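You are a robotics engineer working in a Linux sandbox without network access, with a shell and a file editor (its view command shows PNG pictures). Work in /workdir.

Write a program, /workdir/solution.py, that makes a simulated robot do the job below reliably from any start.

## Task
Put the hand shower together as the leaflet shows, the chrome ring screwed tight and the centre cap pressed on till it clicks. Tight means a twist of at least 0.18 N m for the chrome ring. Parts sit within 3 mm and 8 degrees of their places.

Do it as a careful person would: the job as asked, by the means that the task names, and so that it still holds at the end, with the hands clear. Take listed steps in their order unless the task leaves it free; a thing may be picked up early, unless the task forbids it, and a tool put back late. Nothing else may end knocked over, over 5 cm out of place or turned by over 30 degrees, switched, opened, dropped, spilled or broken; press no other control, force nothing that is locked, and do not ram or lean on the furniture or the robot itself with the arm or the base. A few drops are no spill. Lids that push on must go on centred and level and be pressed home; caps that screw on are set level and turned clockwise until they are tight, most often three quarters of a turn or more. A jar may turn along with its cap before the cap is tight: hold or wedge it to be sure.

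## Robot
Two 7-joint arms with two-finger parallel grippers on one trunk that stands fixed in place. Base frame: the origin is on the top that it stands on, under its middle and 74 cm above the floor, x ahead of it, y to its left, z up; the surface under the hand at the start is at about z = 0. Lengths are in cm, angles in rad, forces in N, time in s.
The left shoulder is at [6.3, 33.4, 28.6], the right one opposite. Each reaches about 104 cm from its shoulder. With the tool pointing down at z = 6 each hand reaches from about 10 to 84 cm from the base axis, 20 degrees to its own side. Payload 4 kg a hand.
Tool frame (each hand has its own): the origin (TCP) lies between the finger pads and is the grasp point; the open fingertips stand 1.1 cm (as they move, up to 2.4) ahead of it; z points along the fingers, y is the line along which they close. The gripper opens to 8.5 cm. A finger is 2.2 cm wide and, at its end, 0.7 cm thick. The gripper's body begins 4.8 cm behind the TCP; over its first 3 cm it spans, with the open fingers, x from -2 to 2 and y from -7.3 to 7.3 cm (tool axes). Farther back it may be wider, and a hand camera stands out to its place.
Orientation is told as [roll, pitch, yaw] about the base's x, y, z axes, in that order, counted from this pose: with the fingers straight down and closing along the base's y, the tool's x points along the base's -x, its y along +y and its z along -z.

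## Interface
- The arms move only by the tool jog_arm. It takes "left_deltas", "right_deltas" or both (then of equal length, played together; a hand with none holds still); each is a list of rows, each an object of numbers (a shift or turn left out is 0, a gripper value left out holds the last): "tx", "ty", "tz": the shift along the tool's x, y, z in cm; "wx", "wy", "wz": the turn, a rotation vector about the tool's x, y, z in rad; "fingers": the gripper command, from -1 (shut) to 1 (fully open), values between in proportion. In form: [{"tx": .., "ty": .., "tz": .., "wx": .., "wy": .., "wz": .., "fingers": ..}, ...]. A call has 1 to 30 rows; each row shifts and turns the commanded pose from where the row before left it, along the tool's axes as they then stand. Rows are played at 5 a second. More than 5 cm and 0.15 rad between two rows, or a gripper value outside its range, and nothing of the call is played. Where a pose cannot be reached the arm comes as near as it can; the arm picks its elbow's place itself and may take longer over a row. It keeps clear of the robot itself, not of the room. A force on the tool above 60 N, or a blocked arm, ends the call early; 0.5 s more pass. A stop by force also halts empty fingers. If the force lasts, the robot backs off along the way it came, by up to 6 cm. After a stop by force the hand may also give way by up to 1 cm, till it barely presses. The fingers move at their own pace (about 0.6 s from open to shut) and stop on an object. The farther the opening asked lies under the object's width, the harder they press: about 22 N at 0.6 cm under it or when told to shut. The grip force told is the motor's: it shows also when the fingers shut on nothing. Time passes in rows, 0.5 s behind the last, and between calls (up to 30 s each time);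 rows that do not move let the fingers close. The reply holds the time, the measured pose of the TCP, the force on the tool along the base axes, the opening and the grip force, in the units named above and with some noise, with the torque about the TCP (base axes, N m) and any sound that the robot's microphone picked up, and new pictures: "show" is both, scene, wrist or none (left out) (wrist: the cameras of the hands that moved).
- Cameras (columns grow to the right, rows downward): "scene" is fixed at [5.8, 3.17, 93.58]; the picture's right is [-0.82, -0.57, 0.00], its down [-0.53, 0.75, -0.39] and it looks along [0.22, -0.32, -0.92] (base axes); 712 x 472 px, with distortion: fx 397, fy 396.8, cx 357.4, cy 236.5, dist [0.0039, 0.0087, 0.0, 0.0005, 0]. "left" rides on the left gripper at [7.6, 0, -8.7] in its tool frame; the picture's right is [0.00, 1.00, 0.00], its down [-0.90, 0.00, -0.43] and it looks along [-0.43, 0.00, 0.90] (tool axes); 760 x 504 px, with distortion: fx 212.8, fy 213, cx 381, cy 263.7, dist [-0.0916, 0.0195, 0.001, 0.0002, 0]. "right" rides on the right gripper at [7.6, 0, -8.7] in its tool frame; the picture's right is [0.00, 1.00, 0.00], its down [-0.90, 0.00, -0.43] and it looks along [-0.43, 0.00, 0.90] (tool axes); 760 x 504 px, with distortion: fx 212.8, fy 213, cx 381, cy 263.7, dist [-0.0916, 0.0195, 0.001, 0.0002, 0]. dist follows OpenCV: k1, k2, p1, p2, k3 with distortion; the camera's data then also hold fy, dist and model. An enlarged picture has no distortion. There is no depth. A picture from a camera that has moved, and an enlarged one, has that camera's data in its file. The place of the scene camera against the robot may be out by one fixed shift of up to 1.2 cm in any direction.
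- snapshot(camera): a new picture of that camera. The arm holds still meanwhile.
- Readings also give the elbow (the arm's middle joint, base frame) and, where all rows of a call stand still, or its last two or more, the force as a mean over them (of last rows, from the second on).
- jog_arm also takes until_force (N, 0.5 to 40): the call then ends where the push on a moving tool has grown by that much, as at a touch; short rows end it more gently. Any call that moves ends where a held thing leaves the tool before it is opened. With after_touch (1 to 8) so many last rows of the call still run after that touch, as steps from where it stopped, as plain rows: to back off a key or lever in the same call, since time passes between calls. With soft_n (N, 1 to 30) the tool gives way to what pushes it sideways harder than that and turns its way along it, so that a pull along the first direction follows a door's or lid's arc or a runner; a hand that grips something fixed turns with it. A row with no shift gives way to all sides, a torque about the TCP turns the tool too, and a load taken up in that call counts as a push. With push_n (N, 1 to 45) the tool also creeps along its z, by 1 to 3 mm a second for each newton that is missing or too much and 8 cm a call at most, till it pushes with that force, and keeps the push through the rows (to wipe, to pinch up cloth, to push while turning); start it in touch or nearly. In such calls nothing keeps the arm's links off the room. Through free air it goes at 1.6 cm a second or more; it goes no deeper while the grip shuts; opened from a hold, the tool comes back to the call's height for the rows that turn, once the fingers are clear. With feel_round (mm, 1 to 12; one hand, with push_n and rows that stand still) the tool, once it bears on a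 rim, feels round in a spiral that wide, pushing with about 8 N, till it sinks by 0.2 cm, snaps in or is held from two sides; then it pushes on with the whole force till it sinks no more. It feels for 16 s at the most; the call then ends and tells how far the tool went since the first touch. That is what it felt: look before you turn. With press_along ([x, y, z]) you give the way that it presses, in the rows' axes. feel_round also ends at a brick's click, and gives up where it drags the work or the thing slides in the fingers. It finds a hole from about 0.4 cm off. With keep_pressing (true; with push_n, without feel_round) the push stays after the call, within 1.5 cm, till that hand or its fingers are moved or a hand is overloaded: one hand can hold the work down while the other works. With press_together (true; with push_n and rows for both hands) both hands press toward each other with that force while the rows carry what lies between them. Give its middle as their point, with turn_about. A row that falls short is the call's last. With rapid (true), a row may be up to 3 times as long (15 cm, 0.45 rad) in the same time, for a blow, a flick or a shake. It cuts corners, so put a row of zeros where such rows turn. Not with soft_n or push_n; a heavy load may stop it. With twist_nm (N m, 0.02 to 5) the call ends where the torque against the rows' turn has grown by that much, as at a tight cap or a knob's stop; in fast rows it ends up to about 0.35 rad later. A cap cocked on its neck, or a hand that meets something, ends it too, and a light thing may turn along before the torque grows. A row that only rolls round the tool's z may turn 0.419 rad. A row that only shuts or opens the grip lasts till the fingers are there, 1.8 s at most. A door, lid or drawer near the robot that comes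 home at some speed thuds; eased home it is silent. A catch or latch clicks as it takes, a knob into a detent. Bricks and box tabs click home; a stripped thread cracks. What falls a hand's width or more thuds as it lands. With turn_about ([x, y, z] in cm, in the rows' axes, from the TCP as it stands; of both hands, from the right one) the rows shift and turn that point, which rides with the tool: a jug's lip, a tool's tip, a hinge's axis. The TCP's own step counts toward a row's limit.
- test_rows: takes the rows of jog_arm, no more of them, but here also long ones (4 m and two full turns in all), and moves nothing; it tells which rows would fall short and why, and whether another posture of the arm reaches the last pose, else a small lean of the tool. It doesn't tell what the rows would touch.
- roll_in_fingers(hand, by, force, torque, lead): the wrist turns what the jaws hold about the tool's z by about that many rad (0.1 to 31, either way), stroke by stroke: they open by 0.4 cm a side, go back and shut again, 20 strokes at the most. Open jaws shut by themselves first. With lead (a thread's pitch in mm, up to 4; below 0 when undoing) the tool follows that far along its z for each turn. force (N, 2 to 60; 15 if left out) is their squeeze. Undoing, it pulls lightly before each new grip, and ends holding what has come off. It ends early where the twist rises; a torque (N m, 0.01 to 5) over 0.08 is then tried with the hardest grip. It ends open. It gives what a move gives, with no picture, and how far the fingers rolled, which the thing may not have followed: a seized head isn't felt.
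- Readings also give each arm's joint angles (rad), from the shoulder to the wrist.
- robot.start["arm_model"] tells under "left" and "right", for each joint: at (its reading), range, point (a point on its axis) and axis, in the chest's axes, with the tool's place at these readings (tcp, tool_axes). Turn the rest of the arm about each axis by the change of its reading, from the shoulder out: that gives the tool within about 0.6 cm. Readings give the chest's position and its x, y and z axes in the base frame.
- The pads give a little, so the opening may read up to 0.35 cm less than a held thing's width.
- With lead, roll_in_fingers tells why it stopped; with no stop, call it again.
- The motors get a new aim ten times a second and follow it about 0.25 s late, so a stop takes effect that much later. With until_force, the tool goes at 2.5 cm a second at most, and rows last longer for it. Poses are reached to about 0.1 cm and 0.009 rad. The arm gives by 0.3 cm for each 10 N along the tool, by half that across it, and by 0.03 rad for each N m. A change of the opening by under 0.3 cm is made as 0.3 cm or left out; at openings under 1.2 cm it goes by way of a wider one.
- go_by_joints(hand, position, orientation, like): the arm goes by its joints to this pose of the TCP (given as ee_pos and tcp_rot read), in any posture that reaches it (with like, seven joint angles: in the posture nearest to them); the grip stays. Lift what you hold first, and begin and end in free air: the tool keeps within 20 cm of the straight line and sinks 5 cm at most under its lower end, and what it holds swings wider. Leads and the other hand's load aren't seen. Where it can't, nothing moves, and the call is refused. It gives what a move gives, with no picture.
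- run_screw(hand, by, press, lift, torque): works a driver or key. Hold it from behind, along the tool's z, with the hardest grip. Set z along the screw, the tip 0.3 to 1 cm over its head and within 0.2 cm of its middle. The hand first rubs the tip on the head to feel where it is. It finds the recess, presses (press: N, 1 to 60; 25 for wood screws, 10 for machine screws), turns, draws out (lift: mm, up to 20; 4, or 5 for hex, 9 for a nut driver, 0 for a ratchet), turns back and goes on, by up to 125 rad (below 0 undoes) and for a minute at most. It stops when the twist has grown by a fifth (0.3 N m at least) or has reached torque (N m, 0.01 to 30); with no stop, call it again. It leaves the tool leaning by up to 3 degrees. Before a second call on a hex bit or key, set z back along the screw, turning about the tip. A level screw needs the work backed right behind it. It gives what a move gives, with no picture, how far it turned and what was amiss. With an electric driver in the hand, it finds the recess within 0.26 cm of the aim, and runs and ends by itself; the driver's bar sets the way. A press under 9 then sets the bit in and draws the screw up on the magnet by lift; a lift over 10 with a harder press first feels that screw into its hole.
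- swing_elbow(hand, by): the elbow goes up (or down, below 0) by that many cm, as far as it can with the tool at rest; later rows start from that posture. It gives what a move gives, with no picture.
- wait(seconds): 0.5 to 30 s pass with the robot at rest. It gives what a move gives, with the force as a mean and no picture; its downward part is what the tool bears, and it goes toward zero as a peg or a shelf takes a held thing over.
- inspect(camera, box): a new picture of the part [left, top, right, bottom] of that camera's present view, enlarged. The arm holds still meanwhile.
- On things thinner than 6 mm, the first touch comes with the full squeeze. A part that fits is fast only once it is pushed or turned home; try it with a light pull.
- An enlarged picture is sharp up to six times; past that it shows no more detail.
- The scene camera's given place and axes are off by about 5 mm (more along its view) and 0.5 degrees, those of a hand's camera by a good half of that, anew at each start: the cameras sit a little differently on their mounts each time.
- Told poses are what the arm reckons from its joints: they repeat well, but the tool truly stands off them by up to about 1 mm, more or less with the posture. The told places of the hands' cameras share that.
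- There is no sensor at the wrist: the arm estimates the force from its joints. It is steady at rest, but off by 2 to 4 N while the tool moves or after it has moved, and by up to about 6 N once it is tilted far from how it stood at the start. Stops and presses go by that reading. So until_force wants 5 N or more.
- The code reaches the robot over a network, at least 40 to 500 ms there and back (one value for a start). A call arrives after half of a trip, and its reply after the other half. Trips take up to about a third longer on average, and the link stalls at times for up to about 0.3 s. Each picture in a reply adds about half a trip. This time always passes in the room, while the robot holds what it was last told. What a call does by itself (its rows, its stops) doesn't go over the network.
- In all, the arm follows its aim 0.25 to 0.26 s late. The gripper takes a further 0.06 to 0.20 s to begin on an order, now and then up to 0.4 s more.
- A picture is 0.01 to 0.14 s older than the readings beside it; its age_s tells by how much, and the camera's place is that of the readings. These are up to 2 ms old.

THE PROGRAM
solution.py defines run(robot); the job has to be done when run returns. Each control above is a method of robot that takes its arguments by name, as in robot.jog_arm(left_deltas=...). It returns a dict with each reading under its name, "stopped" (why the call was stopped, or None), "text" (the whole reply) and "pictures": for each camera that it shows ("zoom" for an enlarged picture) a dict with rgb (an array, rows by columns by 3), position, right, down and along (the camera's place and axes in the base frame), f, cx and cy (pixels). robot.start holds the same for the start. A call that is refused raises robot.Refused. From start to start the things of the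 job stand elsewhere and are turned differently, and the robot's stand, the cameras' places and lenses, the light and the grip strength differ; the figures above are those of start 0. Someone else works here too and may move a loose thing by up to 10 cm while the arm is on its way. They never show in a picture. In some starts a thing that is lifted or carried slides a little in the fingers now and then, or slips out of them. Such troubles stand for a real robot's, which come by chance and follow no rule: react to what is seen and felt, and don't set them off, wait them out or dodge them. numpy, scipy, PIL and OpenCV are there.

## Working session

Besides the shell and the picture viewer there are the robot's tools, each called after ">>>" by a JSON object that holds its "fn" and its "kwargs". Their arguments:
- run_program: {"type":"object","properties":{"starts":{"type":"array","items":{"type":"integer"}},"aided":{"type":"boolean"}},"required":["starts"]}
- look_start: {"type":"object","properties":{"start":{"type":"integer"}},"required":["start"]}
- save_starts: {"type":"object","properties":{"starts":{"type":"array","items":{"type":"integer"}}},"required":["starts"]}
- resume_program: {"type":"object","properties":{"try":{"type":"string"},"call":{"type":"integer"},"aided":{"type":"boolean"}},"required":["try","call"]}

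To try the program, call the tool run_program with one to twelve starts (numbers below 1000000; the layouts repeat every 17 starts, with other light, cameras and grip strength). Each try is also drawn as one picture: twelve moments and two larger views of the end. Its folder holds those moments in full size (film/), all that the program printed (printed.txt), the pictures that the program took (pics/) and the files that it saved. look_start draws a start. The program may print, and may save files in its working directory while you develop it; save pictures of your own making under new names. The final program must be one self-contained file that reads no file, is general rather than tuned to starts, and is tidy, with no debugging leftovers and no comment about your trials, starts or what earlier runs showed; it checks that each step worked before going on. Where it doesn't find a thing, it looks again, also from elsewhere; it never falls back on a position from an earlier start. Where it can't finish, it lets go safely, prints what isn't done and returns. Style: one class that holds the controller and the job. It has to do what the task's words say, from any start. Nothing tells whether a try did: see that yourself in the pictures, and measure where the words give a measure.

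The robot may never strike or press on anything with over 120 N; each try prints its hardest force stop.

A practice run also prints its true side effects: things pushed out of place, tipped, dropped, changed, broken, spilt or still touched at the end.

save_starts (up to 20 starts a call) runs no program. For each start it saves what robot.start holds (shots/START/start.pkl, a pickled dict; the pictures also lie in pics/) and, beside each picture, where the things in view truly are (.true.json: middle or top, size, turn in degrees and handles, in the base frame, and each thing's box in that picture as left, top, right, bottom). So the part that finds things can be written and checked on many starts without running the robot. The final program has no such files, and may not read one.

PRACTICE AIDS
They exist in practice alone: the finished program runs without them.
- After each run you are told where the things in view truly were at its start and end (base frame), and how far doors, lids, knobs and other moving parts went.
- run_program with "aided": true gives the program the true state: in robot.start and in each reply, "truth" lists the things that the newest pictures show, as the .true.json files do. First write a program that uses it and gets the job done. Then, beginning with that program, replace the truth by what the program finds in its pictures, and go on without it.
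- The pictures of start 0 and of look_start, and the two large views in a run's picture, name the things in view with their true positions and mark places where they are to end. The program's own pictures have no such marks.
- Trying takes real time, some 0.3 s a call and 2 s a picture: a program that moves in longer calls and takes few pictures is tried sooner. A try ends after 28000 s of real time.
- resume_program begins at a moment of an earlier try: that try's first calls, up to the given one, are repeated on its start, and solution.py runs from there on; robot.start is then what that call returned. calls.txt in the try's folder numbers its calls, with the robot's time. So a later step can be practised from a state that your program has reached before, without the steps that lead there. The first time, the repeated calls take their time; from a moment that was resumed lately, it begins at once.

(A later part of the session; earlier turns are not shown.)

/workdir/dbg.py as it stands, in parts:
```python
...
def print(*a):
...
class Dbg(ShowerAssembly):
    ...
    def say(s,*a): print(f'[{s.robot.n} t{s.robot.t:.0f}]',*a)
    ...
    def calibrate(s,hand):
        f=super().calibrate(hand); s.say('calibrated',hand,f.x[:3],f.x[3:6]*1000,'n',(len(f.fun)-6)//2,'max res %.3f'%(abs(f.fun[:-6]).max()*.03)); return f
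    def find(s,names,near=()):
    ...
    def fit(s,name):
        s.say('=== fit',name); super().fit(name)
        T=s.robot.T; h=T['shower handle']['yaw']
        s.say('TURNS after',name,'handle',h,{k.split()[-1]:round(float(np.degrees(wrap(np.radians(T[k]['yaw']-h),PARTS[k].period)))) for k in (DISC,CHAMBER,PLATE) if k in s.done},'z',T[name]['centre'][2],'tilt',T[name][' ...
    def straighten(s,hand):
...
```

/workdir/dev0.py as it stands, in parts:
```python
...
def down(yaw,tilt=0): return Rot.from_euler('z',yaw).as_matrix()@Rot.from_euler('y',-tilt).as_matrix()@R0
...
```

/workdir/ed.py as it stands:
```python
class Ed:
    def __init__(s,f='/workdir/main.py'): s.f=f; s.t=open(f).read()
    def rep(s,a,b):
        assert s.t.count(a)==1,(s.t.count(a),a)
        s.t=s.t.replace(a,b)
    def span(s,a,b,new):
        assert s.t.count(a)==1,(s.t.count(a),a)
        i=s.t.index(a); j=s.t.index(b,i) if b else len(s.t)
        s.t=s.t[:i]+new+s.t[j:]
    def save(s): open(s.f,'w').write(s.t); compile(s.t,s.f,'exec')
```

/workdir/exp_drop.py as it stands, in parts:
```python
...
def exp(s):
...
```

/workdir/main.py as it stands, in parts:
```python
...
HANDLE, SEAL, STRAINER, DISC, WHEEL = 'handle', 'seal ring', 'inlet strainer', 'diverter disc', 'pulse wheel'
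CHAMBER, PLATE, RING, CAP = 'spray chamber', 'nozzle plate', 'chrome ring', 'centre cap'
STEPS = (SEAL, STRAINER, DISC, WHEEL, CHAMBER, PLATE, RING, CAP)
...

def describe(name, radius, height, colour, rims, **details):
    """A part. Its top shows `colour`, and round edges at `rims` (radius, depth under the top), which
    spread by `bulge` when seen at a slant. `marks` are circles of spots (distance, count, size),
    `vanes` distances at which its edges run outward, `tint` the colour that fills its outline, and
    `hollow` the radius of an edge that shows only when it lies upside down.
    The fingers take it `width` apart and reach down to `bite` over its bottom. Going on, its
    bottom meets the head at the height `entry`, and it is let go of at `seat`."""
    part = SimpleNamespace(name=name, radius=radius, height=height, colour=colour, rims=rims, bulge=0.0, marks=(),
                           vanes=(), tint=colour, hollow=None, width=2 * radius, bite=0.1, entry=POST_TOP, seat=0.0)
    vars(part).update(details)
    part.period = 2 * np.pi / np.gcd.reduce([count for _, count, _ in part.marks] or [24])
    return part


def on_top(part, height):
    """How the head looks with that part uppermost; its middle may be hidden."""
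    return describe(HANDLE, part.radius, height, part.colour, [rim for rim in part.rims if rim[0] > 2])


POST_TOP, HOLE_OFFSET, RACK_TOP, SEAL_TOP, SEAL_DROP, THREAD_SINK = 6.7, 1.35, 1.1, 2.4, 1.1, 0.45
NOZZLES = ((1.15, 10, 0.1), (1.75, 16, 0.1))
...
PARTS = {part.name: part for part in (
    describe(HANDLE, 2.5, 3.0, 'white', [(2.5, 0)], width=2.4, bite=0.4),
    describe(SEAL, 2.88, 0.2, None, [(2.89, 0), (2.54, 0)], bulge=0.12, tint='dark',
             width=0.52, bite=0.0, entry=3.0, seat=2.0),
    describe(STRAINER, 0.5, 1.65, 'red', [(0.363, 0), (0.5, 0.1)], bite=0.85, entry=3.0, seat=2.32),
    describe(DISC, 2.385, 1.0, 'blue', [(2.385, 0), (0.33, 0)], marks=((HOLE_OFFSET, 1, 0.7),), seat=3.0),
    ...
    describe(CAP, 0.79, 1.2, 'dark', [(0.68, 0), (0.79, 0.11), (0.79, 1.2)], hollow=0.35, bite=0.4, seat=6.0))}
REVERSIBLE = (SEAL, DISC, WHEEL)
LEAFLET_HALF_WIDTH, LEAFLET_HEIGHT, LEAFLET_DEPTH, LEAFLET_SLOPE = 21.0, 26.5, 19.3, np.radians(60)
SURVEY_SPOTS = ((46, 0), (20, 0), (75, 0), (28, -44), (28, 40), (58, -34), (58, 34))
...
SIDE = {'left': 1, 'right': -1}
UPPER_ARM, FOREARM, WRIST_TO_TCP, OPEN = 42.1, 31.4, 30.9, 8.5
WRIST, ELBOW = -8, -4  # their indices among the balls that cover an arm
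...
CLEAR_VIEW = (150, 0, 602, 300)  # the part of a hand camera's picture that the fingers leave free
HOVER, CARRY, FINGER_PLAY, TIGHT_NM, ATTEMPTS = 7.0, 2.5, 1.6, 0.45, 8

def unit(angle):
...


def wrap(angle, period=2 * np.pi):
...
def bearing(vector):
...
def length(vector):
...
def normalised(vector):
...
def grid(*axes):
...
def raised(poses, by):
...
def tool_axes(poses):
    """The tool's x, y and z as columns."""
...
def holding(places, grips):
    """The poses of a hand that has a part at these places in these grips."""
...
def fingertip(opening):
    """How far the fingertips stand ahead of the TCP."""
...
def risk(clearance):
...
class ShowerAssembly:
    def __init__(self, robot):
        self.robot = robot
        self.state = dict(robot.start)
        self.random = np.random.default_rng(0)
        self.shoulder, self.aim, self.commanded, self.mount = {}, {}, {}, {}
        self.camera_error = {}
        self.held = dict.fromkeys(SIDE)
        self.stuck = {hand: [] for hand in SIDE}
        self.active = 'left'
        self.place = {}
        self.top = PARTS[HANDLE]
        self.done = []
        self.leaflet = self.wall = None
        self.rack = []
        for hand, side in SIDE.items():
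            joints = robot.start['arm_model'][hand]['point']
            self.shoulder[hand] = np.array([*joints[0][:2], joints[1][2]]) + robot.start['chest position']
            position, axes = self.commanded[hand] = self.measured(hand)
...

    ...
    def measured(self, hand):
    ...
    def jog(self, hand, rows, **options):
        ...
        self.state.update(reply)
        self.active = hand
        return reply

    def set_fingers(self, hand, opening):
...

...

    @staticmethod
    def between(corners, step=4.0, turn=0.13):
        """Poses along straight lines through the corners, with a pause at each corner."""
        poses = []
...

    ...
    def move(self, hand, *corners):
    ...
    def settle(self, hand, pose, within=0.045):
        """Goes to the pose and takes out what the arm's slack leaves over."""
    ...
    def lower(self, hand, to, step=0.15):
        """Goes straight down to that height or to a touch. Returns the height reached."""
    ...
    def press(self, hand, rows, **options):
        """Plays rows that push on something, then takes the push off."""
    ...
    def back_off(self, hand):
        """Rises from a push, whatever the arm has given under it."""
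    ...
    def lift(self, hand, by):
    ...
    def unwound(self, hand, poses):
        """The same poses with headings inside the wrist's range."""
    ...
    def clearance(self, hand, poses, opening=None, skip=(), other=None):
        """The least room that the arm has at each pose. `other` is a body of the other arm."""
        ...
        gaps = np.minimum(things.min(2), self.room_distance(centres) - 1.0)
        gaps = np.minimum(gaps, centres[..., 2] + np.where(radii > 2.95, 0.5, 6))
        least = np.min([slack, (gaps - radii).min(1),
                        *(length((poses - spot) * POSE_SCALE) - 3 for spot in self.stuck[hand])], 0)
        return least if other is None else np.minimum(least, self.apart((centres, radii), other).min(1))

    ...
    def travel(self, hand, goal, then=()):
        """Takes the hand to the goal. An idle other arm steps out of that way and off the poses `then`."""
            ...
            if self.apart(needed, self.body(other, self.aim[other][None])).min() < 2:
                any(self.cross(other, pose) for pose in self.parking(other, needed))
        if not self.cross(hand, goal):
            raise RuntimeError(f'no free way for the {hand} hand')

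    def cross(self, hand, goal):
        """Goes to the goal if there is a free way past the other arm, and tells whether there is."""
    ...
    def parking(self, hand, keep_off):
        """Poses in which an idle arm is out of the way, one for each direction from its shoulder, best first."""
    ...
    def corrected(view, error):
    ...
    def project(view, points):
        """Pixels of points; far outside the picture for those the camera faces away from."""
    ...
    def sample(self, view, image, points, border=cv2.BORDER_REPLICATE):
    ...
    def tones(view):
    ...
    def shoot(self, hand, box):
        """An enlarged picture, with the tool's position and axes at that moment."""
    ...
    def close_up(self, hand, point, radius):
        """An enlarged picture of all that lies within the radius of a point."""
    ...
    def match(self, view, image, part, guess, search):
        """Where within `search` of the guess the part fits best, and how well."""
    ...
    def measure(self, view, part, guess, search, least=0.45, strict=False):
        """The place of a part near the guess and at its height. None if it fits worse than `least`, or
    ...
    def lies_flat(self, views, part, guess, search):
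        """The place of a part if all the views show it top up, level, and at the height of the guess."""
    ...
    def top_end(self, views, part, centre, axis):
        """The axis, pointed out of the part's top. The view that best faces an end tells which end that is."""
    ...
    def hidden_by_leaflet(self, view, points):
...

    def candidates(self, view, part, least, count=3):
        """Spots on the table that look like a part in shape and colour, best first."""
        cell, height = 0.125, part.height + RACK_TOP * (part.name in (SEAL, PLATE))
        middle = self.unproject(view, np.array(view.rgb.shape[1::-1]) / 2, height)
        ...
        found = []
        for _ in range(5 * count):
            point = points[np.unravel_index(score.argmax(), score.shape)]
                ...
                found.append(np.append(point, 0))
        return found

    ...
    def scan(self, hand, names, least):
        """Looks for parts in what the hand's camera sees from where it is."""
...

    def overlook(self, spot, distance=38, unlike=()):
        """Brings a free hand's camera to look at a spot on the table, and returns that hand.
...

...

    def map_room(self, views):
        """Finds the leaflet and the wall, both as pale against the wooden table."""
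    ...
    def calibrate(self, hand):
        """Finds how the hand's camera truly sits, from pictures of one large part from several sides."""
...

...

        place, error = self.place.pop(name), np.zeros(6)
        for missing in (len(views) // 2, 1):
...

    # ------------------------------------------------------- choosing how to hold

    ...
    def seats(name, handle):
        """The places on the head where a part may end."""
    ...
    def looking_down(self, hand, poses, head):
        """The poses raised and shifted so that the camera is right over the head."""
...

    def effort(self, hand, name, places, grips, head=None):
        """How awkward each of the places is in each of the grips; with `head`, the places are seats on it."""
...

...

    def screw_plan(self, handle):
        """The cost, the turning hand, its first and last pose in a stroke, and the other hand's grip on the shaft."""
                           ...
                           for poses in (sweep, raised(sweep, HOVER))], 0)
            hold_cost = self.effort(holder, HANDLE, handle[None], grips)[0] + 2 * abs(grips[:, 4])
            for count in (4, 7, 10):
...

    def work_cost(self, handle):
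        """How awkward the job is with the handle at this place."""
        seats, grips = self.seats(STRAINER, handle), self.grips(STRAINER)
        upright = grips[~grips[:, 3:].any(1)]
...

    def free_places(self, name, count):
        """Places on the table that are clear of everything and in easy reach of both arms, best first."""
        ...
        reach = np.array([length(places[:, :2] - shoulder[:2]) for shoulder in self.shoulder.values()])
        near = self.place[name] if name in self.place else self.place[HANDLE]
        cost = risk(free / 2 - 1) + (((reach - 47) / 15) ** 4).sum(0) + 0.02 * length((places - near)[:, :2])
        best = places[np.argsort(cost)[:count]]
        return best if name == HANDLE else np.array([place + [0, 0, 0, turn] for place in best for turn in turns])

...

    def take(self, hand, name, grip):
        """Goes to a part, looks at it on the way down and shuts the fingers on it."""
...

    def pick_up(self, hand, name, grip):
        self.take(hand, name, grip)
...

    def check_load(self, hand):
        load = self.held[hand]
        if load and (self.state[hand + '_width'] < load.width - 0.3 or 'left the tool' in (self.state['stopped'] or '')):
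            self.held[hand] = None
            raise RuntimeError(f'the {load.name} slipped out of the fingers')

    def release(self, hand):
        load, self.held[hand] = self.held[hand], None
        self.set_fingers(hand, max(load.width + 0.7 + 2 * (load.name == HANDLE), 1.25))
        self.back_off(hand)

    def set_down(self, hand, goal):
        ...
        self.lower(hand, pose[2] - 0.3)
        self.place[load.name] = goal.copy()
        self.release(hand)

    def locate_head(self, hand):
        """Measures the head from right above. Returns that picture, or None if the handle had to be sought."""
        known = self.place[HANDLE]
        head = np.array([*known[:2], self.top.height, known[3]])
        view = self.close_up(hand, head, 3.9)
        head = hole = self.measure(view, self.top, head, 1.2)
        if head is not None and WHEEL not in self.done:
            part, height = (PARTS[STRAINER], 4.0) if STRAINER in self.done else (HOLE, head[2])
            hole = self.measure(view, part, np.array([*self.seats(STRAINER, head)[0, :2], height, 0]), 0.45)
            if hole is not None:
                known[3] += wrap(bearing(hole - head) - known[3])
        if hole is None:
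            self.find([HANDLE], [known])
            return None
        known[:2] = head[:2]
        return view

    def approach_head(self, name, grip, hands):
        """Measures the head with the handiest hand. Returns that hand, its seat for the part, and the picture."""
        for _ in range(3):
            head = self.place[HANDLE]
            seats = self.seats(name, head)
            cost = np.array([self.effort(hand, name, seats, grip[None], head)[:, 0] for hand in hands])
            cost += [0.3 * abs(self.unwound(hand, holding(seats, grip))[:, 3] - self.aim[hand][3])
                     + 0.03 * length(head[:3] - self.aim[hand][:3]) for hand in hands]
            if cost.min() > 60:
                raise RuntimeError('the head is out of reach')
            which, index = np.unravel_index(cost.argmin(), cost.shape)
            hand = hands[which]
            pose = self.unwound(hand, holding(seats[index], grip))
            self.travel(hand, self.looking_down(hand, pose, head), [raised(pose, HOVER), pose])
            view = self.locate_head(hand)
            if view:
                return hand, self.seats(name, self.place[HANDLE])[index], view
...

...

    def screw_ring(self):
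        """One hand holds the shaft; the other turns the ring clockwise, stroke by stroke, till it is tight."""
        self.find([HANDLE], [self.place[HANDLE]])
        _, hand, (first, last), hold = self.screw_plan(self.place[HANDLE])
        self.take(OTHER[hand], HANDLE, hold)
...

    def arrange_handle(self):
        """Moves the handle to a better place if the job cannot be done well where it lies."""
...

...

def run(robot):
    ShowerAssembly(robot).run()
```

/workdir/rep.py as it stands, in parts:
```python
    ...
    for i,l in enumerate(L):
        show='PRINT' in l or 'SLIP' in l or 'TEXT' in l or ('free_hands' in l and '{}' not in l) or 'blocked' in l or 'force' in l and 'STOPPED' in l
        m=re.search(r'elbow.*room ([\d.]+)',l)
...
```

View /workdir/v/a.png

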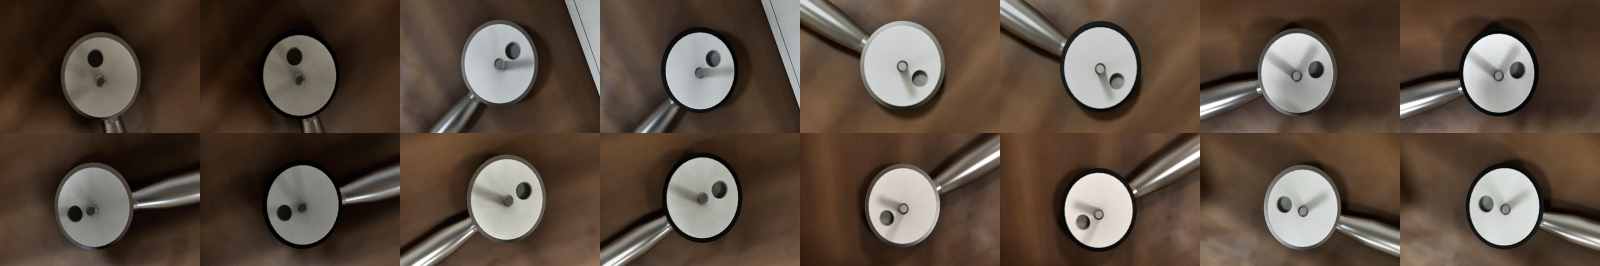

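```bash
cd /workdir && python3 - <<'E'
from ed import Ed
e=Ed()
# ---- parts
e.span("def describe(name","def on_top",'''def describe(name, radius, height, colour, rims, **details):
    """A part. Its top shows `colour`, and round edges at `rims` (radius, depth under the top), which
    spread by `bulge` when seen at a slant. `marks` are circles of spots (distance, count, size),
    `vanes` distances at which its edges run outward, `tint` the colour that fills its outline, and
    `hollow` the radius of an edge that shows only when it lies upside down. When it lies askew,
    a fit of `sure` tells it from other things.
    The fingers take it `width` apart and reach down to `bite` over its bottom. Going on, its
    bottom meets the head at the height `entry`, and it is let go of at `seat`."""
    part = SimpleNamespace(name=name, radius=radius, height=height, colour=colour, rims=rims, bulge=0.0, marks=(),
                           vanes=(), tint=colour, hollow=None, sure=0.85, width=2 * radius, bite=0.1,
                           entry=POST_TOP, seat=0.0)
    vars(part).update(details)
    part.period = 2 * np.pi / np.gcd.reduce([count for _, count, _ in part.marks] or [24])
    return part


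''')
e.span("    describe(SEAL, 2.88","REVERSIBLE =",'''    describe(SEAL, 2.88, 0.2, None, [(2.89, 0), (2.54, 0)], bulge=0.12, tint='dark', sure=0.7,
             width=0.52, bite=0.0, entry=3.0, seat=2.0),
    describe(STRAINER, 0.5, 1.65, 'red', [(0.363, 0), (0.5, 0.1)], bite=0.85, entry=3.0, seat=2.32),
    describe(DISC, 2.385, 1.0, 'blue', [(2.385, 0), (0.33, 0)], marks=((HOLE_OFFSET, 1, 0.7),), sure=1.0, seat=3.0),
    describe(WHEEL, 1.5, 0.9, None, [(0.62, 0), (0.385, 0)], marks=((1.2, 8, 0.08),), vanes=(0.95, 1.25),
             tint='orange', sure=0.36, width=2.85, seat=4.0),
    describe(CHAMBER, 2.385, 1.3, 'green', [(2.385, 0), (0.4, 0)], marks=NOZZLES, hollow=1.85, sure=0.72, seat=4.0),
    describe(PLATE, 2.39, 0.45, 'white', [(2.39, 0), (0.4, 0)], marks=NOZZLES, width=4.7, bite=0.03, seat=5.3),
    describe(RING, 2.88, 3.7, None, [(2.15, 0), (2.06, 0.09), (2.86, 0)], hollow=2.5, sure=0.5,
             bite=1.5, entry=5.8, seat=2.85),
    describe(CAP, 0.79, 1.2, 'dark', [(0.68, 0), (0.79, 0.11), (0.79, 1.2)], hollow=0.35, bite=0.4, seat=6.0))}
''')
e.rep("ATTEMPTS = 7.0, 2.5, 1.6, 0.45, 8","ATTEMPTS = 7.0, 2.5, 1.6, 0.45, 10")
e.rep("        self.active = 'left'\n","        self.trail = np.array(SURVEY_SPOTS[0])\n")
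e.rep("        self.active = hand\n","")
# ---- planning
e.rep("""        gaps = np.minimum(gaps, centres[..., 2] + np.where(radii > 2.95, 0.5, 6))
""","""        gaps = np.minimum(gaps, centres[..., 2] + np.where(radii > 2.95, 0.5, 6))
        sideways = np.sin(poses[:, 4]) * np.sin(poses[:, 3] - bearing(poses[:, :3] - self.shoulder[hand]))
        gaps[:, ELBOW] -= 18 * abs(sideways)  # a hand that leans sideways swings the elbow out
""")
e.rep("""                any(self.cross(other, pose) for pose in self.parking(other, needed))
""","""                for pose in self.parking(other, needed):
                    if self.cross(other, pose):
                        break
""")
# ---- seeing
e.rep('''    def candidates(self, view, part, least, count=3):
        """Spots on the table that look like a part in shape and colour, best first."""
        cell, height = 0.125,''','''    def candidates(self, view, part, least, fallen=False):
        """Up to three spots that look like a part in shape and colour, best first.
        A part that has fallen may lie on other things."""
        taken = [(place[:2], PARTS[name].radius + fallen * (1 - part.radius)) for name, place in self.place.items()
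                 if not (fallen and name == HANDLE)]
        cell, height = 0.125,''')
e.span("        for _ in range(5 * count):","        return found",'''        for _ in range(15):
            point = points[np.unravel_index(score.argmax(), score.shape)]
            if score.max() < least or len(found) == 3:
                break
            score[length(points - point) < 2] = 0
            if all(length(point[:2] - spot) > far for spot, far in taken) and not self.hidden_by_leaflet(view, point):
                found.append(np.append(point, 0))
''')
e.span("    def overlook(self, spot","    def map_room",'''    def overlook(self, spot, distance=38, slant=0.0, unlike=()):
        """Brings a free hand's camera to look at a spot on the table, that much from aside, and returns that hand.
        It keeps away from where the views `unlike` were taken."""
        choices, stands = [], grid(np.arange(12) * np.pi / 6, (0, 0.3, 0.6), (-slant, slant))
        for hand in [hand for hand in SIDE if not self.held[hand]]:
            sight = self.mount[hand][0] + distance * (stands[:, 2:] * [0, 1, 0] + [-0.09, 0, 1])
            poses = self.unwound(hand, holding(np.array([*spot[:2], 0, 0]), np.hstack([sight, stands[:, :2]])))
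            eyes = poses[:, :3] + tool_axes(poses) @ self.mount[hand][0]
            cost = risk(self.clearance(hand, poses, OPEN) - 1) + (5 + 60 * slant) * poses[:, 4]
            cost += 0.03 * length((poses - self.aim[hand])[:, :3]) + 0.5 * abs(poses[:, 3] - self.aim[hand][3])
            cost += self.random.random(len(poses)) + sum(20 * np.exp(-length(eyes - view.position) / 8) for view in unlike)
            choices.append((cost.min(), hand, poses[cost.argmin()]))
        cost, hand, pose = min(choices, key=lambda choice: choice[0])
        if slant and cost > 80:
            raise RuntimeError('there is no room for a close look')
        self.travel(hand, pose)
        if self.state[hand + '_width'] < OPEN - 0.5:
            self.set_fingers(hand, OPEN)
        return hand

    def survey_spots(self):
        return [spot for spot in SURVEY_SPOTS if np.append(spot, 0) @ unit(self.wall[1]) < self.wall[0] - 12]

    def find(self, names, near=()):
        """Looks for parts that lie flat, around the spots `near`, then all over the table, twice."""
        before = {name: self.place.pop(name) for name in names if name in self.place}
        try:
            for least, spot in [(least, spot) for least in (0.74, 0.6) for spot in (*near, *self.survey_spots())]:
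                missing = [name for name in names if name not in self.place]
                if missing:
                    self.scan(self.overlook(spot), missing, least)
            if not all(name in self.place for name in names):
                raise RuntimeError('not found: ' + ', '.join(name for name in names if name not in self.place))
        finally:
            self.place = {**before, **self.place}

    def find_handle(self):
        self.find([HANDLE], [self.place.get(HANDLE, self.trail)])

    def seek(self, name):
        """Looks for a lost part where it was last handled, then all over the table.
        Returns its centre and its axis, however it lies, and close views of it."""
        part, fits = PARTS[name], [(0,)]
        for spot in (self.trail, *self.survey_spots()):
            wide = self.shoot(self.overlook(spot), CLEAR_VIEW)
            for guess in self.candidates(wide, part, 0.12, fallen=True):
                middle, views = np.array([*guess[:2], 2.5]), []
                with suppress(RuntimeError):
                    while len(views) < 3:
                        views.append(self.close_up(self.overlook(middle, 22, 0.45, views), middle, 7))
                for _ in range(3 * (len(views) > 1)):
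                    fits.append((*self.pose_in_space(views, part, guess[:3], wide.position), views))
                    if fits[-1][0] > part.sure:
                        return fits[-1][1:]
        best = max(fits, key=lambda fit: fit[0])
        if best[0] < 0.8 * part.sure:
            raise RuntimeError(f'not found: {name}')
        return best[1:]

''')
e.span("        place, error = self.place.pop(name), np.zeros(6)","    # ------------------------------------------------------- choosing",'''        place, error = self.place[name].copy(), np.zeros(6)
        for spare in (len(views) // 2, 1):
            seen = [self.measure(self.corrected(view, error), PARTS[name], place, 1.4) for view in views]
            sightings = [(view, self.project(self.corrected(view, error), spot[:3]))
                         for view, spot in zip(views, seen) if spot is not None]
            if len(sightings) < max(len(views) - spare, 3):
                break
            fit = least_squares(misfit, np.append(error, place[:2]))
            error, place[:2] = fit.x[:6], fit.x[6:]
            if spare == 1 and abs(fit.fun).max() < 5:
                self.camera_error[hand], self.place[name] = error, place
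                return
        self.find([name], [place])
        raise RuntimeError(f'the pictures of the {hand} camera do not agree')

''')
# ---- choosing
e.span("    @staticmethod\n    def seats(","    @staticmethod\n    def seats(","") if False else None
e.span("    def effort(self, hand","    def screw_plan",'''    def effort(self, hand, name, poses, head=None):
        """How awkward each of the poses is for taking or leaving a part; with `head`, the poses are over it."""
        shape, poses = poses.shape[:-1], self.unwound(hand, poses.reshape(-1, 5))
        needed = [poses, raised(poses, HOVER)] + ([] if head is None else [self.looking_down(hand, poses, head)])
        skip = (name,) if head is None else (name, HANDLE)
        cost = risk(np.min([self.clearance(hand, each, PARTS[name].width + FINGER_PLAY, skip) for each in needed], 0))
        cost += 0.2 * abs(poses[:, 3] - bearing(poses[:, :3] - self.shoulder[hand]))
        if head is not None:
            cost += 200 * (abs(poses[:, 4]) > 0.16) + 200 * (name == STRAINER) * abs(np.sin(poses[:, 3] - head[3]))
        return cost.reshape(shape)

    def cheapest(self, name, poses, awkward, grips, goals, head=None):
        """The best way to take a part at one of the poses and leave it at one of the goals, in the grip that goes
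        with that pose: its cost, the hand, the index of the pose, and the goal."""
        choices, way = [], 0.02 * length((goals[:, :2] - poses[:, :2].mean(0)))[:, None]
        for hand in SIDE:
            cost = self.effort(hand, name, poses) + awkward + 0.02 * length((poses - self.aim[hand])[:, :3])
            best = np.argsort(cost + 200 * (head is not None) * (abs(grips[:, 4]) > 0.16))[:24]
            cost = cost[best] + self.effort(hand, name, holding(goals[:, None], grips[best]), head) + way
            goal, index = np.unravel_index(cost.argmin(), cost.shape)
            choices.append((cost.min(), hand, best[index], goals[goal]))
        return min(choices, key=lambda choice: choice[0])

    def plan(self, name, goals, head=None):
        """The cost, hand, grip and goal of the best way to bring a part that lies flat to one of the goals."""
        grips = self.grips(name)
        awkward = (20 if name in (SEAL, PLATE) else 10) * abs(grips[:, 4]) + 2 * (grips[:, 4] != 0)
        awkward += (name == HANDLE) * (length(grips[:, :3]) - 7.5) / 2
        cost, hand, index, goal = self.cheapest(name, holding(self.place[name], grips), awkward, grips, goals, head)
        return cost, hand, grips[index], goal

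    def rescue_plan(self, name, centre, axis):
        """The cost, hand, pose, grip and goal of the best way to take a part that lies askew and lay it on the table.
        It is taken across a level diameter, the seal ring by its wall. The change of lean between taking and
        leaving turns its top up, or as far that way as the hand can lean."""
        part = PARTS[name]
        heading, lean, side = grid(bearing(axis) + np.arange(24) * np.pi / 12, np.arange(-4, 6) * 0.15,
                                   (-2.7, 2.7) if name == SEAL else [0]).T
        closing = unit(heading + np.pi / 2)
        tips = centre + side[:, None] * normalised(closing - (closing @ axis)[:, None] * 0.999 * axis)
        awkward = 2 * (tips[:, 2].max() - tips[:, 2]) + 40 * (name != SEAL) * abs(closing @ axis)
        tips += np.clip(1.8 * np.sin(lean), -0.7, 0.7)[:, None] * unit(heading)
        tips[:, 2] = np.maximum(tips[:, 2] - 0.5, 0.03) + 1.1 * abs(np.sin(lean))
        poses = np.column_stack([tips, heading, lean])
        poses[:, :3] -= fingertip(part.width) * tool_axes(poses)[..., 2]

        tilt = wrap(np.arctan2(unit(heading) @ axis, axis[2]) - 1) + 1
        ends = np.column_stack([np.zeros((len(lean), 4)), np.clip(lean + tilt * (name != SEAL), -0.6, 1.4)])
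        awkward += 40 * (name != SEAL) * abs(lean + tilt - ends[:, 4]) + 12 * lean ** 2 + 4 * ends[:, 4] ** 2
        up = tool_axes(ends)[:, 2]
        was_up = (tool_axes(poses) @ up[..., None])[..., 0]
        level = abs(was_up @ axis).clip(0, 1)
        under = part.radius * np.sqrt(1 - level ** 2) + part.height / 2 * level
        heights = np.max([under - ((centre - poses[:, :3]) * was_up).sum(1), 10 * ends[:, 4] - 9.6,
                          abs(up) @ [1.1, 0, fingertip(part.width)]], 0)
        ends[:, :3] = (part.height - heights - 0.2)[:, None] * up
        awkward += 3 * self.random.random(len(lean))
        cost, hand, index, goal = self.cheapest(name, poses, awkward, ends, self.free_places(name, 12))
        return cost - awkward[index], hand, self.unwound(hand, poses[index]), ends[index], goal

''')
e.rep("hold_cost = self.effort(holder, HANDLE, handle[None], grips)[0] +","hold_cost = self.effort(holder, HANDLE, holding(handle, grips)) +")
e.span("        seats, grips = self.seats(STRAINER, handle), self.grips(STRAINER)","    def free_places",'''        grips = self.grips(STRAINER)
        poses = holding(self.seats(STRAINER, handle)[:, None], grips[~grips[:, 3:].any(1)])
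        return self.screw_plan(handle)[0] + min(self.effort(hand, STRAINER, poses, handle).min() for hand in SIDE)

''')
e.rep("""        near = self.place[name] if name in self.place else self.place[HANDLE]
        cost = risk(free / 2 - 1) + (((reach - 47) / 15) ** 4).sum(0) + 0.02 * length((places - near)[:, :2])
""","""        near = self.place.get(name, self.trail)[:2]
        cost = risk(free / 2 - 1) + (((reach - 47) / 15) ** 4).sum(0) + 0.02 * length(places[:, :2] - near)
""")
# ---- handling
e.span("    def take(self, hand","    def pick_up",'''    def grasp(self, hand, name, grip, play):
        """Shuts the fingers, which have to stop at the part's width, give or take the play."""
        width = self.set_fingers(hand, PARTS[name].width - 0.6)
        if abs(width - PARTS[name].width) > play:
            raise RuntimeError(f'the fingers missed the {name}')
        self.held[hand] = SimpleNamespace(name=name, width=width, grip=grip.copy(), balls=[])
        return self.held[hand]

    def take(self, hand, name, grip):
        """Goes to a part, looks at it on the way down and shuts the fingers on it."""
        part = PARTS[name]
        pose = self.unwound(hand, holding(self.place[name], grip))
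        self.travel(hand, raised(pose, HOVER), [pose])
        self.set_fingers(hand, part.width + FINGER_PLAY * (1 + (name == HANDLE)))
        place = self.trail = self.place.pop(name)
        if name != HANDLE:
            place = self.sight(hand, name, place)
            pose = self.unwound(hand, holding(place, grip))
        self.move(hand, raised(pose, HOVER), raised(pose, part.height - part.bite + 0.6))
        if name != HANDLE:
            view = self.close_up(hand, place, part.radius + 0.6)
            if self.match(view, self.tones(view), part, place[:3], 0.4)[1] < 0.45:
                raise RuntimeError(f'the {name} is no longer under the fingers')
        if self.lower(hand, pose[2] + 0.1, 0.3) > pose[2] + 0.4:
            self.stuck[hand].append(pose)
            raise RuntimeError(f'the fingers met something on the way down to the {name}')
        self.settle(hand, pose, 0.06)
        load = self.grasp(hand, name, grip, 0.3)
        position, axes = self.measured(hand)
        load.grip[[0, 2]] = ((place[:3] - position) @ axes)[[0, 2]]
        self.place[name] = place

''')
e.span("    def check_load(self","    def release",'''    def check_load(self, hand):
        load = self.held[hand]
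        if load:
            self.trail = self.aim[hand]
            if self.state[hand + '_width'] < load.width - 0.3 or 'left the tool' in (self.state['stopped'] or ''):
                self.held[hand] = None
                raise RuntimeError(f'the {load.name} slipped out of the fingers')

''')
e.span("        self.place[load.name] = goal.copy()\n","    def locate_head",'''        self.release(hand)

    def rescue(self, name, centre, axis):
        """Takes a part that lies askew, lifts it clear and lays it on a free spot."""
        part, self.trail = PARTS[name], centre
        cost, hand, pose, grip, goal = self.rescue_plan(name, centre, axis)
        if cost > 300:
            raise RuntimeError(f'there is no room to take the {name}')
        size = np.hypot(part.radius, part.height / 2)
        self.travel(hand, raised(pose, HOVER), [pose])
        self.set_fingers(hand, part.width + FINGER_PLAY)
        self.move(hand, raised(pose, size + 1))
        self.lower(hand, pose[2], 0.3)
        load = self.grasp(hand, name, grip, 0.35)
        load.balls = [(*(centre - pose[:3]) @ tool_axes(pose), size)]
        on_head = length(centre[:2] - self.place[HANDLE][:2]) < size + 1
        self.lift(hand, max(CARRY, on_head * (POST_TOP + size + 0.5 - centre[2])))
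        self.set_down(hand, goal)

    def recover(self, name):
        """Seeks a lost part, and lays it down anew till it lies level and top up."""
        part = PARTS[name]
        for _ in range(5):
            centre, axis, views = self.seek(name)
            axis = self.top_end(views, part, centre, axis)
            if axis[2] > 0 and part.radius * length(axis[:2]) < 0.25:
                height = part.height + RACK_TOP * (name in (SEAL, PLATE) and centre[2] > 0.8)
                place = self.lies_flat(views, part, np.array([*centre[:2], height, 0]), 0.6)
                if place is not None and abs(centre[2] + part.height / 2 - height) < 0.4:
                    self.place[name] = place
                    return
            self.rescue(name, centre, axis)
        raise RuntimeError(f'the {name} does not come to lie flat')

''')
e.rep("            self.find([HANDLE], [known])\n","            self.find_handle()\n")
e.span("    def approach_head(self","    def screw_ring",'''    def handiest(self, name, poses, hands):
        """The one of the hands that does best at the head, and the index of its best pose there."""
        head = self.place[HANDLE]
        cost = np.array([self.effort(hand, name, poses, head) + 0.03 * length(head[:3] - self.aim[hand][:3])
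                         + 0.3 * abs(self.unwound(hand, poses)[:, 3] - self.aim[hand][3]) for hand in hands])
        if cost.min() > 60:
            raise RuntimeError('the head is out of reach')
        which, index = np.unravel_index(cost.argmin(), cost.shape)
        return hands[which], index

    def over_head(self, height):
        """The handiest hand for the head, and its upright pose there with the TCP at that height."""
        poses = grid(*self.place[HANDLE][:2, None], [height], np.arange(24) * np.pi / 12, [0])
        hand, index = self.handiest(CAP, poses, list(SIDE))
        return hand, self.unwound(hand, poses[index])

    def approach_head(self, hand):
        """Carries the load to the head and measures that. Returns the seat for the load."""
        load = self.held[hand]
        for _ in range(3):
            poses = holding(self.seats(load.name, self.place[HANDLE]), load.grip)
            index = self.handiest(load.name, poses, [hand])[1]
            pose = self.unwound(hand, poses[index])
            self.travel(hand, self.looking_down(hand, pose, self.place[HANDLE]), [raised(pose, HOVER), pose])
            if self.locate_head(hand):
                return self.seats(load.name, self.place[HANDLE])[index]
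        raise RuntimeError('the head cannot be made out')

    def measure_load(self, hand):
        """Looks how the part sits in the fingers now."""
        load, (position, axes) = self.held[hand], self.measured(hand)
        expected = np.append(position + axes @ load.grip[:3], bearing(axes[:, 0]) - load.grip[3])
        view = self.close_up(hand, expected, PARTS[load.name].radius + 0.8)
        seen = self.measure(view, PARTS[load.name], expected, 0.7, 0.58 if load.name == SEAL else 0.45)
        if seen is None or length((seen - expected)[:2]) > 0.35:
            raise RuntimeError(f'the {load.name} has shifted in the fingers')
        axes = view.tool[1]
        load.grip[:4] = *(seen[:3] - view.tool[0]) @ axes, load.grip[3] + np.clip(expected[3] - seen[3], -0.2, 0.2)

    def put_on(self, hand):
        """Brings the load onto its seat and lets go of it there."""
        load = self.held[hand]
        name, part = load.name, PARTS[load.name]
        seat = self.approach_head(hand)
        pose = self.unwound(hand, holding(seat, load.grip))
        self.move(hand, raised(pose, HOVER), raised(pose, POST_TOP + 0.6 - part.seat))
        self.measure_load(hand)
        pose = self.unwound(hand, holding(seat, load.grip))
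        self.settle(hand, raised(pose, part.entry + 0.4 - part.seat))
        pose[2] += SEAL_DROP * (name == SEAL)
        high = self.lower(hand, pose[2] - 0.4 * (name != SEAL)) - pose[2]
        for feel in ({}, {'feel_round': 1.5}, {'feel_round': 3}):
            if high > (0.45 if feel else 0.2) and name != SEAL:
                self.press(hand, [{}] * 10, push_n=8, press_along=list(-tool_axes(pose)[2]), **feel)
                high = self.aim[hand][2] - pose[2]
        if high > 0.5:
            raise RuntimeError(f'the {name} stops {high:.1f} cm above its seat')
        self.release(hand)

    def seen_on_seat(self, name):
        """Looks whether a part lies on its seat: from above and, where its height may be wrong, also from aside."""
        part, head = PARTS[name], self.place[HANDLE]
        goal, views = self.seats(name, head)[0], []
        hand, pose = self.over_head(max(goal[2] - 1.5, 4.5))
        stands = [raised(pose, HOVER)] * (name not in (SEAL, STRAINER)) + [self.looking_down(hand, pose, head)]
        for stand in stands:
            self.travel(hand, stand)
            views.append(self.close_up(hand, goal, part.radius + 1))
        if name == DISC:  # the strainer fills its side hole
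            part = describe(name, part.radius, part.height, part.colour, part.rims[:1])
        seen = self.lies_flat(views, part, goal, 0.5)
        if seen is None or name in (CHAMBER, PLATE) and abs(seen[3] - goal[3]) > 0.13:
            return False
        if name == SEAL:  # dark all round, and close to the white neck
            rings = seen[:3] + np.array([[[2.3]], [[2.72]]]) * unit(np.arange(48) * np.pi / 24) + [[[0, 0, 0.7]], [[0] * 3]]
            neck, seal = self.sample(views[0], self.tones(views[0]).mean(-1), rings)
            if np.median(neck - seal) < 1.35 or np.mean(neck < np.median(neck) - 0.5) > 0.15:
                return False
        if name != STRAINER:
            head[:2] = seen[:2]
        return True

    def seated(self, name):
        """Whether a part is on its seat. The seal ring, which may hang on the neck, is also pressed down."""
        seen = self.seen_on_seat(name)
        return seen if name != SEAL else self.press_seal() and (seen or self.seen_on_seat(name))

    def press_seal(self):
        """Goes down with a fingertip on each side of the neck. Tells whether they get as low as the seal ring lies."""
        hand, pose = self.over_head(SEAL_TOP + fingertip(5.35))
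        self.travel(hand, raised(pose, HOVER))
        self.set_fingers(hand, 5.35)
        self.lower(hand, pose[2] + 1.4, 0.5)
        if not self.state['stopped']:
            self.settle(hand, raised(pose, 1.4))
            self.lower(hand, pose[2] - 0.1)
        high = self.measured(hand)[0][2] - pose[2]
        self.lift(hand, HOVER - high)
        return high < 0.25

    def press_cap(self):
        """Presses on the cap with shut fingers, harder and harder, till it clicks."""
        hand, pose = self.over_head(PARTS[CAP].seat + PARTS[CAP].height + fingertip(0))
        self.travel(hand, raised(pose, 3))
        self.set_fingers(hand, 0)
        self.settle(hand, raised(pose, 0.8), 0.08)
        self.lower(hand, pose[2] - 0.4)
        clicked = any(self.press(hand, [{}] * 8, push_n=force).get('heard') for force in (15, 25, 35, 45, 45))
        self.back_off(hand)
        if not clicked:
            raise RuntimeError(f'the {CAP} did not click')

''')
e.rep("        self.find([HANDLE], [self.place[HANDLE]])\n        _, hand, (first","        self.find_handle()\n        _, hand, (first")
e.rep('''        """Measures the head from right above. Returns that picture, or None if the handle had to be sought."""''','''        """Measures the head from right above. Tells whether it is still there; if not, the handle is sought."""''')
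e.rep("""            self.find_handle()
            return None
        known[:2] = head[:2]
        return view
""","""            self.find_handle()
            return False
        known[:2] = head[:2]
        return True
""")
e.span("    def arrange_handle(self):","def run(robot)",'''    def shift(self, hand, name, grip, goal):
        self.pick_up(hand, name, grip)
        self.set_down(hand, goal)
        self.place[name] = goal.copy()

    def arrange_handle(self):
        """Moves the handle to a better place if the job cannot be done well where it lies."""
        if HANDLE in self.place and self.work_cost(self.place[HANDLE]) < 8:
            return
        self.find_handle()
        goals = self.free_places(HANDLE, 60)
        costs = np.array([self.work_cost(goal) for goal in goals])
        detour, hand, grip, goal = self.plan(HANDLE, goals[costs < costs.min() + 1.5])
        if costs.min() + detour / 4 + 3 < self.work_cost(self.place[HANDLE]):
            self.shift(hand, HANDLE, grip, goal)

    def bring(self, name):
        """Picks a part up and puts it on, by way of a handier spot on the table where that is needed."""
        if name not in self.place:
            self.recover(name)
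        cost, hand, grip, _ = self.plan(name, self.seats(name, self.place[HANDLE]), self.place[HANDLE])
        if cost > 12:
            detour, helper, first_grip, spot = self.plan(name, self.free_places(name, 5))
            if detour + 6 < cost:
                self.shift(helper, name, first_grip, spot)
                cost, hand, grip, _ = self.plan(name, self.seats(name, self.place[HANDLE]), self.place[HANDLE])
        if cost > 100:
            raise RuntimeError(f'there is no room to take the {name}')
        self.pick_up(hand, name, grip)
        self.put_on(hand)

    def fit(self, name):
        """Puts a part on, unless it came down on its seat in a mishap."""
        if name in self.place or not self.seated(name):
            self.bring(name)
            if not self.seated(name):
                raise RuntimeError(f'the {name} is not on its seat')
        if name == CAP:
            self.press_cap()
        if name in (DISC, CHAMBER, PLATE, RING):
            self.top = on_top(PARTS[name], PARTS[name].seat + PARTS[name].height)

    def free_hands(self):
        """Gets both hands empty and off the work. A part that is carried is laid on the table."""
        for hand in SIDE:
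            load, width = self.held[hand], self.state[hand + '_width']
            if load and (load.name in self.place or width < load.width - 0.3):
                self.held[hand] = None
            if not self.held[hand]:
                self.set_fingers(hand, max(width + 1, 1.25))
            if self.aim[hand][2] < 12:
                self.back_off(hand)
        for hand, load in self.held.items():
            if load:
                goals = self.free_places(load.name, 10)
                self.set_down(hand, goals[self.effort(hand, load.name, holding(goals, load.grip)).argmin()])

    def insist(self, step, *arguments):
        """Does a step. After a mishap it frees the hands and begins the step again."""
        for attempt in range(ATTEMPTS):
            try:
                if attempt:
                    self.free_hands()
                return step(*arguments)
            except (RuntimeError, self.robot.Refused) as mishap:
                print(f'Mishap: {mishap}.')
        raise RuntimeError('too many mishaps in one step')

    def run(self):
        try:
            self.insist(self.survey)
            for hand in SIDE:
                self.insist(self.calibrate, hand)
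            self.insist(self.arrange_handle)
            for name in STEPS:
                self.insist(self.fit, name)
                if name == RING:
                    self.insist(self.screw_ring)
                self.done.append(name)
        except Exception as reason:  # whatever went wrong, the hands have to let go
            print(f'Giving up: {reason}. Not done: {", ".join(STEPS[len(self.done):])}.')
        with suppress(RuntimeError, self.robot.Refused):
            self.free_hands()


''')
e.save()
d=Ed('/workdir/dbg.py')
d.rep("""f=super().calibrate(hand); s.say('calibrated',hand,f.x[:3],f.x[3:6]*1000,'n',(len(f.fun)-6)//2,'max res %.3f'%(abs(f.fun[:-6]).max()*.03)); return f""",
"""super().calibrate(hand); x=s.camera_error[hand]; s.say('calibrated',hand,x[:3],x[3:6]*1000)
    def truth(s,name):
        t=s.robot.T.get(name); return t and f"true {t['centre']} tilt {t['tilt']} foot {t['foot_top_z'][0]}"+(' (old)' if t['at']<s.robot.n else '')
    def pose_in_space(s,views,part,guess,eye):
        r=super().pose_in_space(views,part,guess,eye); s.say('  POSE',part.name,'%.2f'%r[0],r[1],r[2],'guess',guess,s.truth(part.name)); return r
    def rescue_plan(s,name,centre,axis):
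        r=super().rescue_plan(name,centre,axis); s.say('RESCUE',name,centre,'tilt %.0f'%np.degrees(np.arccos(axis[2])),s.truth(name),'cost %.0f'%r[0],r[1],r[2][2:],'end %.2f'%r[3][4],r[4][:2]); return r
    def recover(s,name):
        super().recover(name); s.say('RECOVERED',name,s.place[name],s.truth(name))
    def grasp(s,hand,name,*a):
        try: return super().grasp(hand,name,*a)
        finally: s.t_grip=s.robot.t; s.say('  grasp width',s.state[hand+'_width'])
    def seen_on_seat(s,name):
        r=super().seen_on_seat(name); s.say('  seat',name,r,'' if r else 'NOTSEATED',s.truth(name)); return r""")
d.rep("if k in s.done}","if k in s.done+[name]}")
d.save()
r=Ed('/workdir/rep.py')
r.rep("show='PRINT' in l","show='RESCUE' in l or 'RECOVERED' in l or 'NOTSEATED' in l or 'DROP' in l or 'PRINT' in l")
r.save()
E
grep -n "self.active\|effort(" main.py | cut -c1-170; python3 -m pyflakes main.py 2>/dev/null; cat t_plan.py | head -50
```

```text
941:    def effort(self, hand, name, poses, head=None):
957:            cost = self.effort(hand, name, poses) + awkward + 0.02 * length((poses - self.aim[hand])[:, :3])
959:            cost = cost[best] + self.effort(hand, name, holding(goals[:, None], grips[best]), head) + way
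1012:            hold_cost = self.effort(holder, HANDLE, holding(handle, grips)) + 2 * abs(grips[:, 4])
1024:        return self.screw_plan(handle)[0] + min(self.effort(hand, STRAINER, poses, handle).min() for hand in SIDE)
1164:        cost = np.array([self.effort(hand, name, poses, head) + 0.03 * length(head[:3] - self.aim[hand][:3])
1361:                self.set_down(hand, goals[self.effort(hand, load.name, holding(goals, load.grip)).argmin()])
import pickle,numpy as np,time,sys
from types import SimpleNamespace as NS
from main import *
from lay import truth
def setup(n):
    s=pickle.load(open(f'/workdir/shots/{n}/start.pkl','rb')); A=ShowerAssembly(NS(start=s))
    A.map_room([A.view(p) for p in s['pictures'].values()])
    for k,t in truth(n).items():
        c=np.array(t['centre']); a=np.radians(t['yaw'])
        if k=='shower handle': A.place[HANDLE]=np.array([*(c-8.05*unit(a))[:2],3,a+np.pi])
        elif k!='leaflet': A.place[k]=np.array([*c[:2],PARTS[k].height+1.1*(k in(SEAL,PLATE)),a+np.pi*(k==DISC)])
    A.rack=[A.place[k][:2] for k in (SEAL,PLATE)]
    return A
if __name__=='__main__':
  for n in map(int,sys.argv[1:]) if sys.argv[1:] else range(17):
    A=setup(n); t0=time.time(); c=A.work_cost(A.place[HANDLE]); sp=A.screw_plan(A.place[HANDLE])
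    print(f'--- {n} head',A.place[HANDLE].round(1),'work %.1f screw %.1f %s span %.1f'%(c,sp[0],sp[1],sp[2][0,3]-sp[2][1,3]),sp[3].round(2),'%.2fs'%(time.time()-t0))
    if c>=8:
        goals=A.free_places(HANDLE,60); costs=np.array([A.work_cost(g) for g in goals]); goals=goals[costs<costs.min()+2]
        d,h,g,goal=A.plan(HANDLE,goals)
        print('   move: min work %.1f detour %.1f'%(costs.min(),d),h,g.round(2),goal.round(1),'%.1fs'%(time.time()-t0))
        if costs.min()+d/4+3<c: A.place[HANDLE]=goal
    out=[]
    for name in STEPS:
        c,h,g,_=A.plan(name,A.seats(name,A.place[HANDLE]),A.place[HANDLE]); s='%s %s %.1f l%.2f'%(name.split()[-1][:4] if name!=SEAL else 'seal',h[0],c,g[4])
        if c>12:
            spots=A.free_places(name,5); d,h,g,spot=A.plan(name,spots); s+=' [stage %s %.1f l%.2f'%(h[0],d,g[4])
            if d+6<c:
                A.place[name]=spot
                c,h,g,_=A.plan(name,A.seats(name,A.place[HANDLE]),A.place[HANDLE]); s+=' then %s %.1f'%(h[0],c)
            s+=']'
        out.append(s); del A.place[name]
    print('   ',' | '.join(out),'%.1fs'%(time.time()-t0))
```

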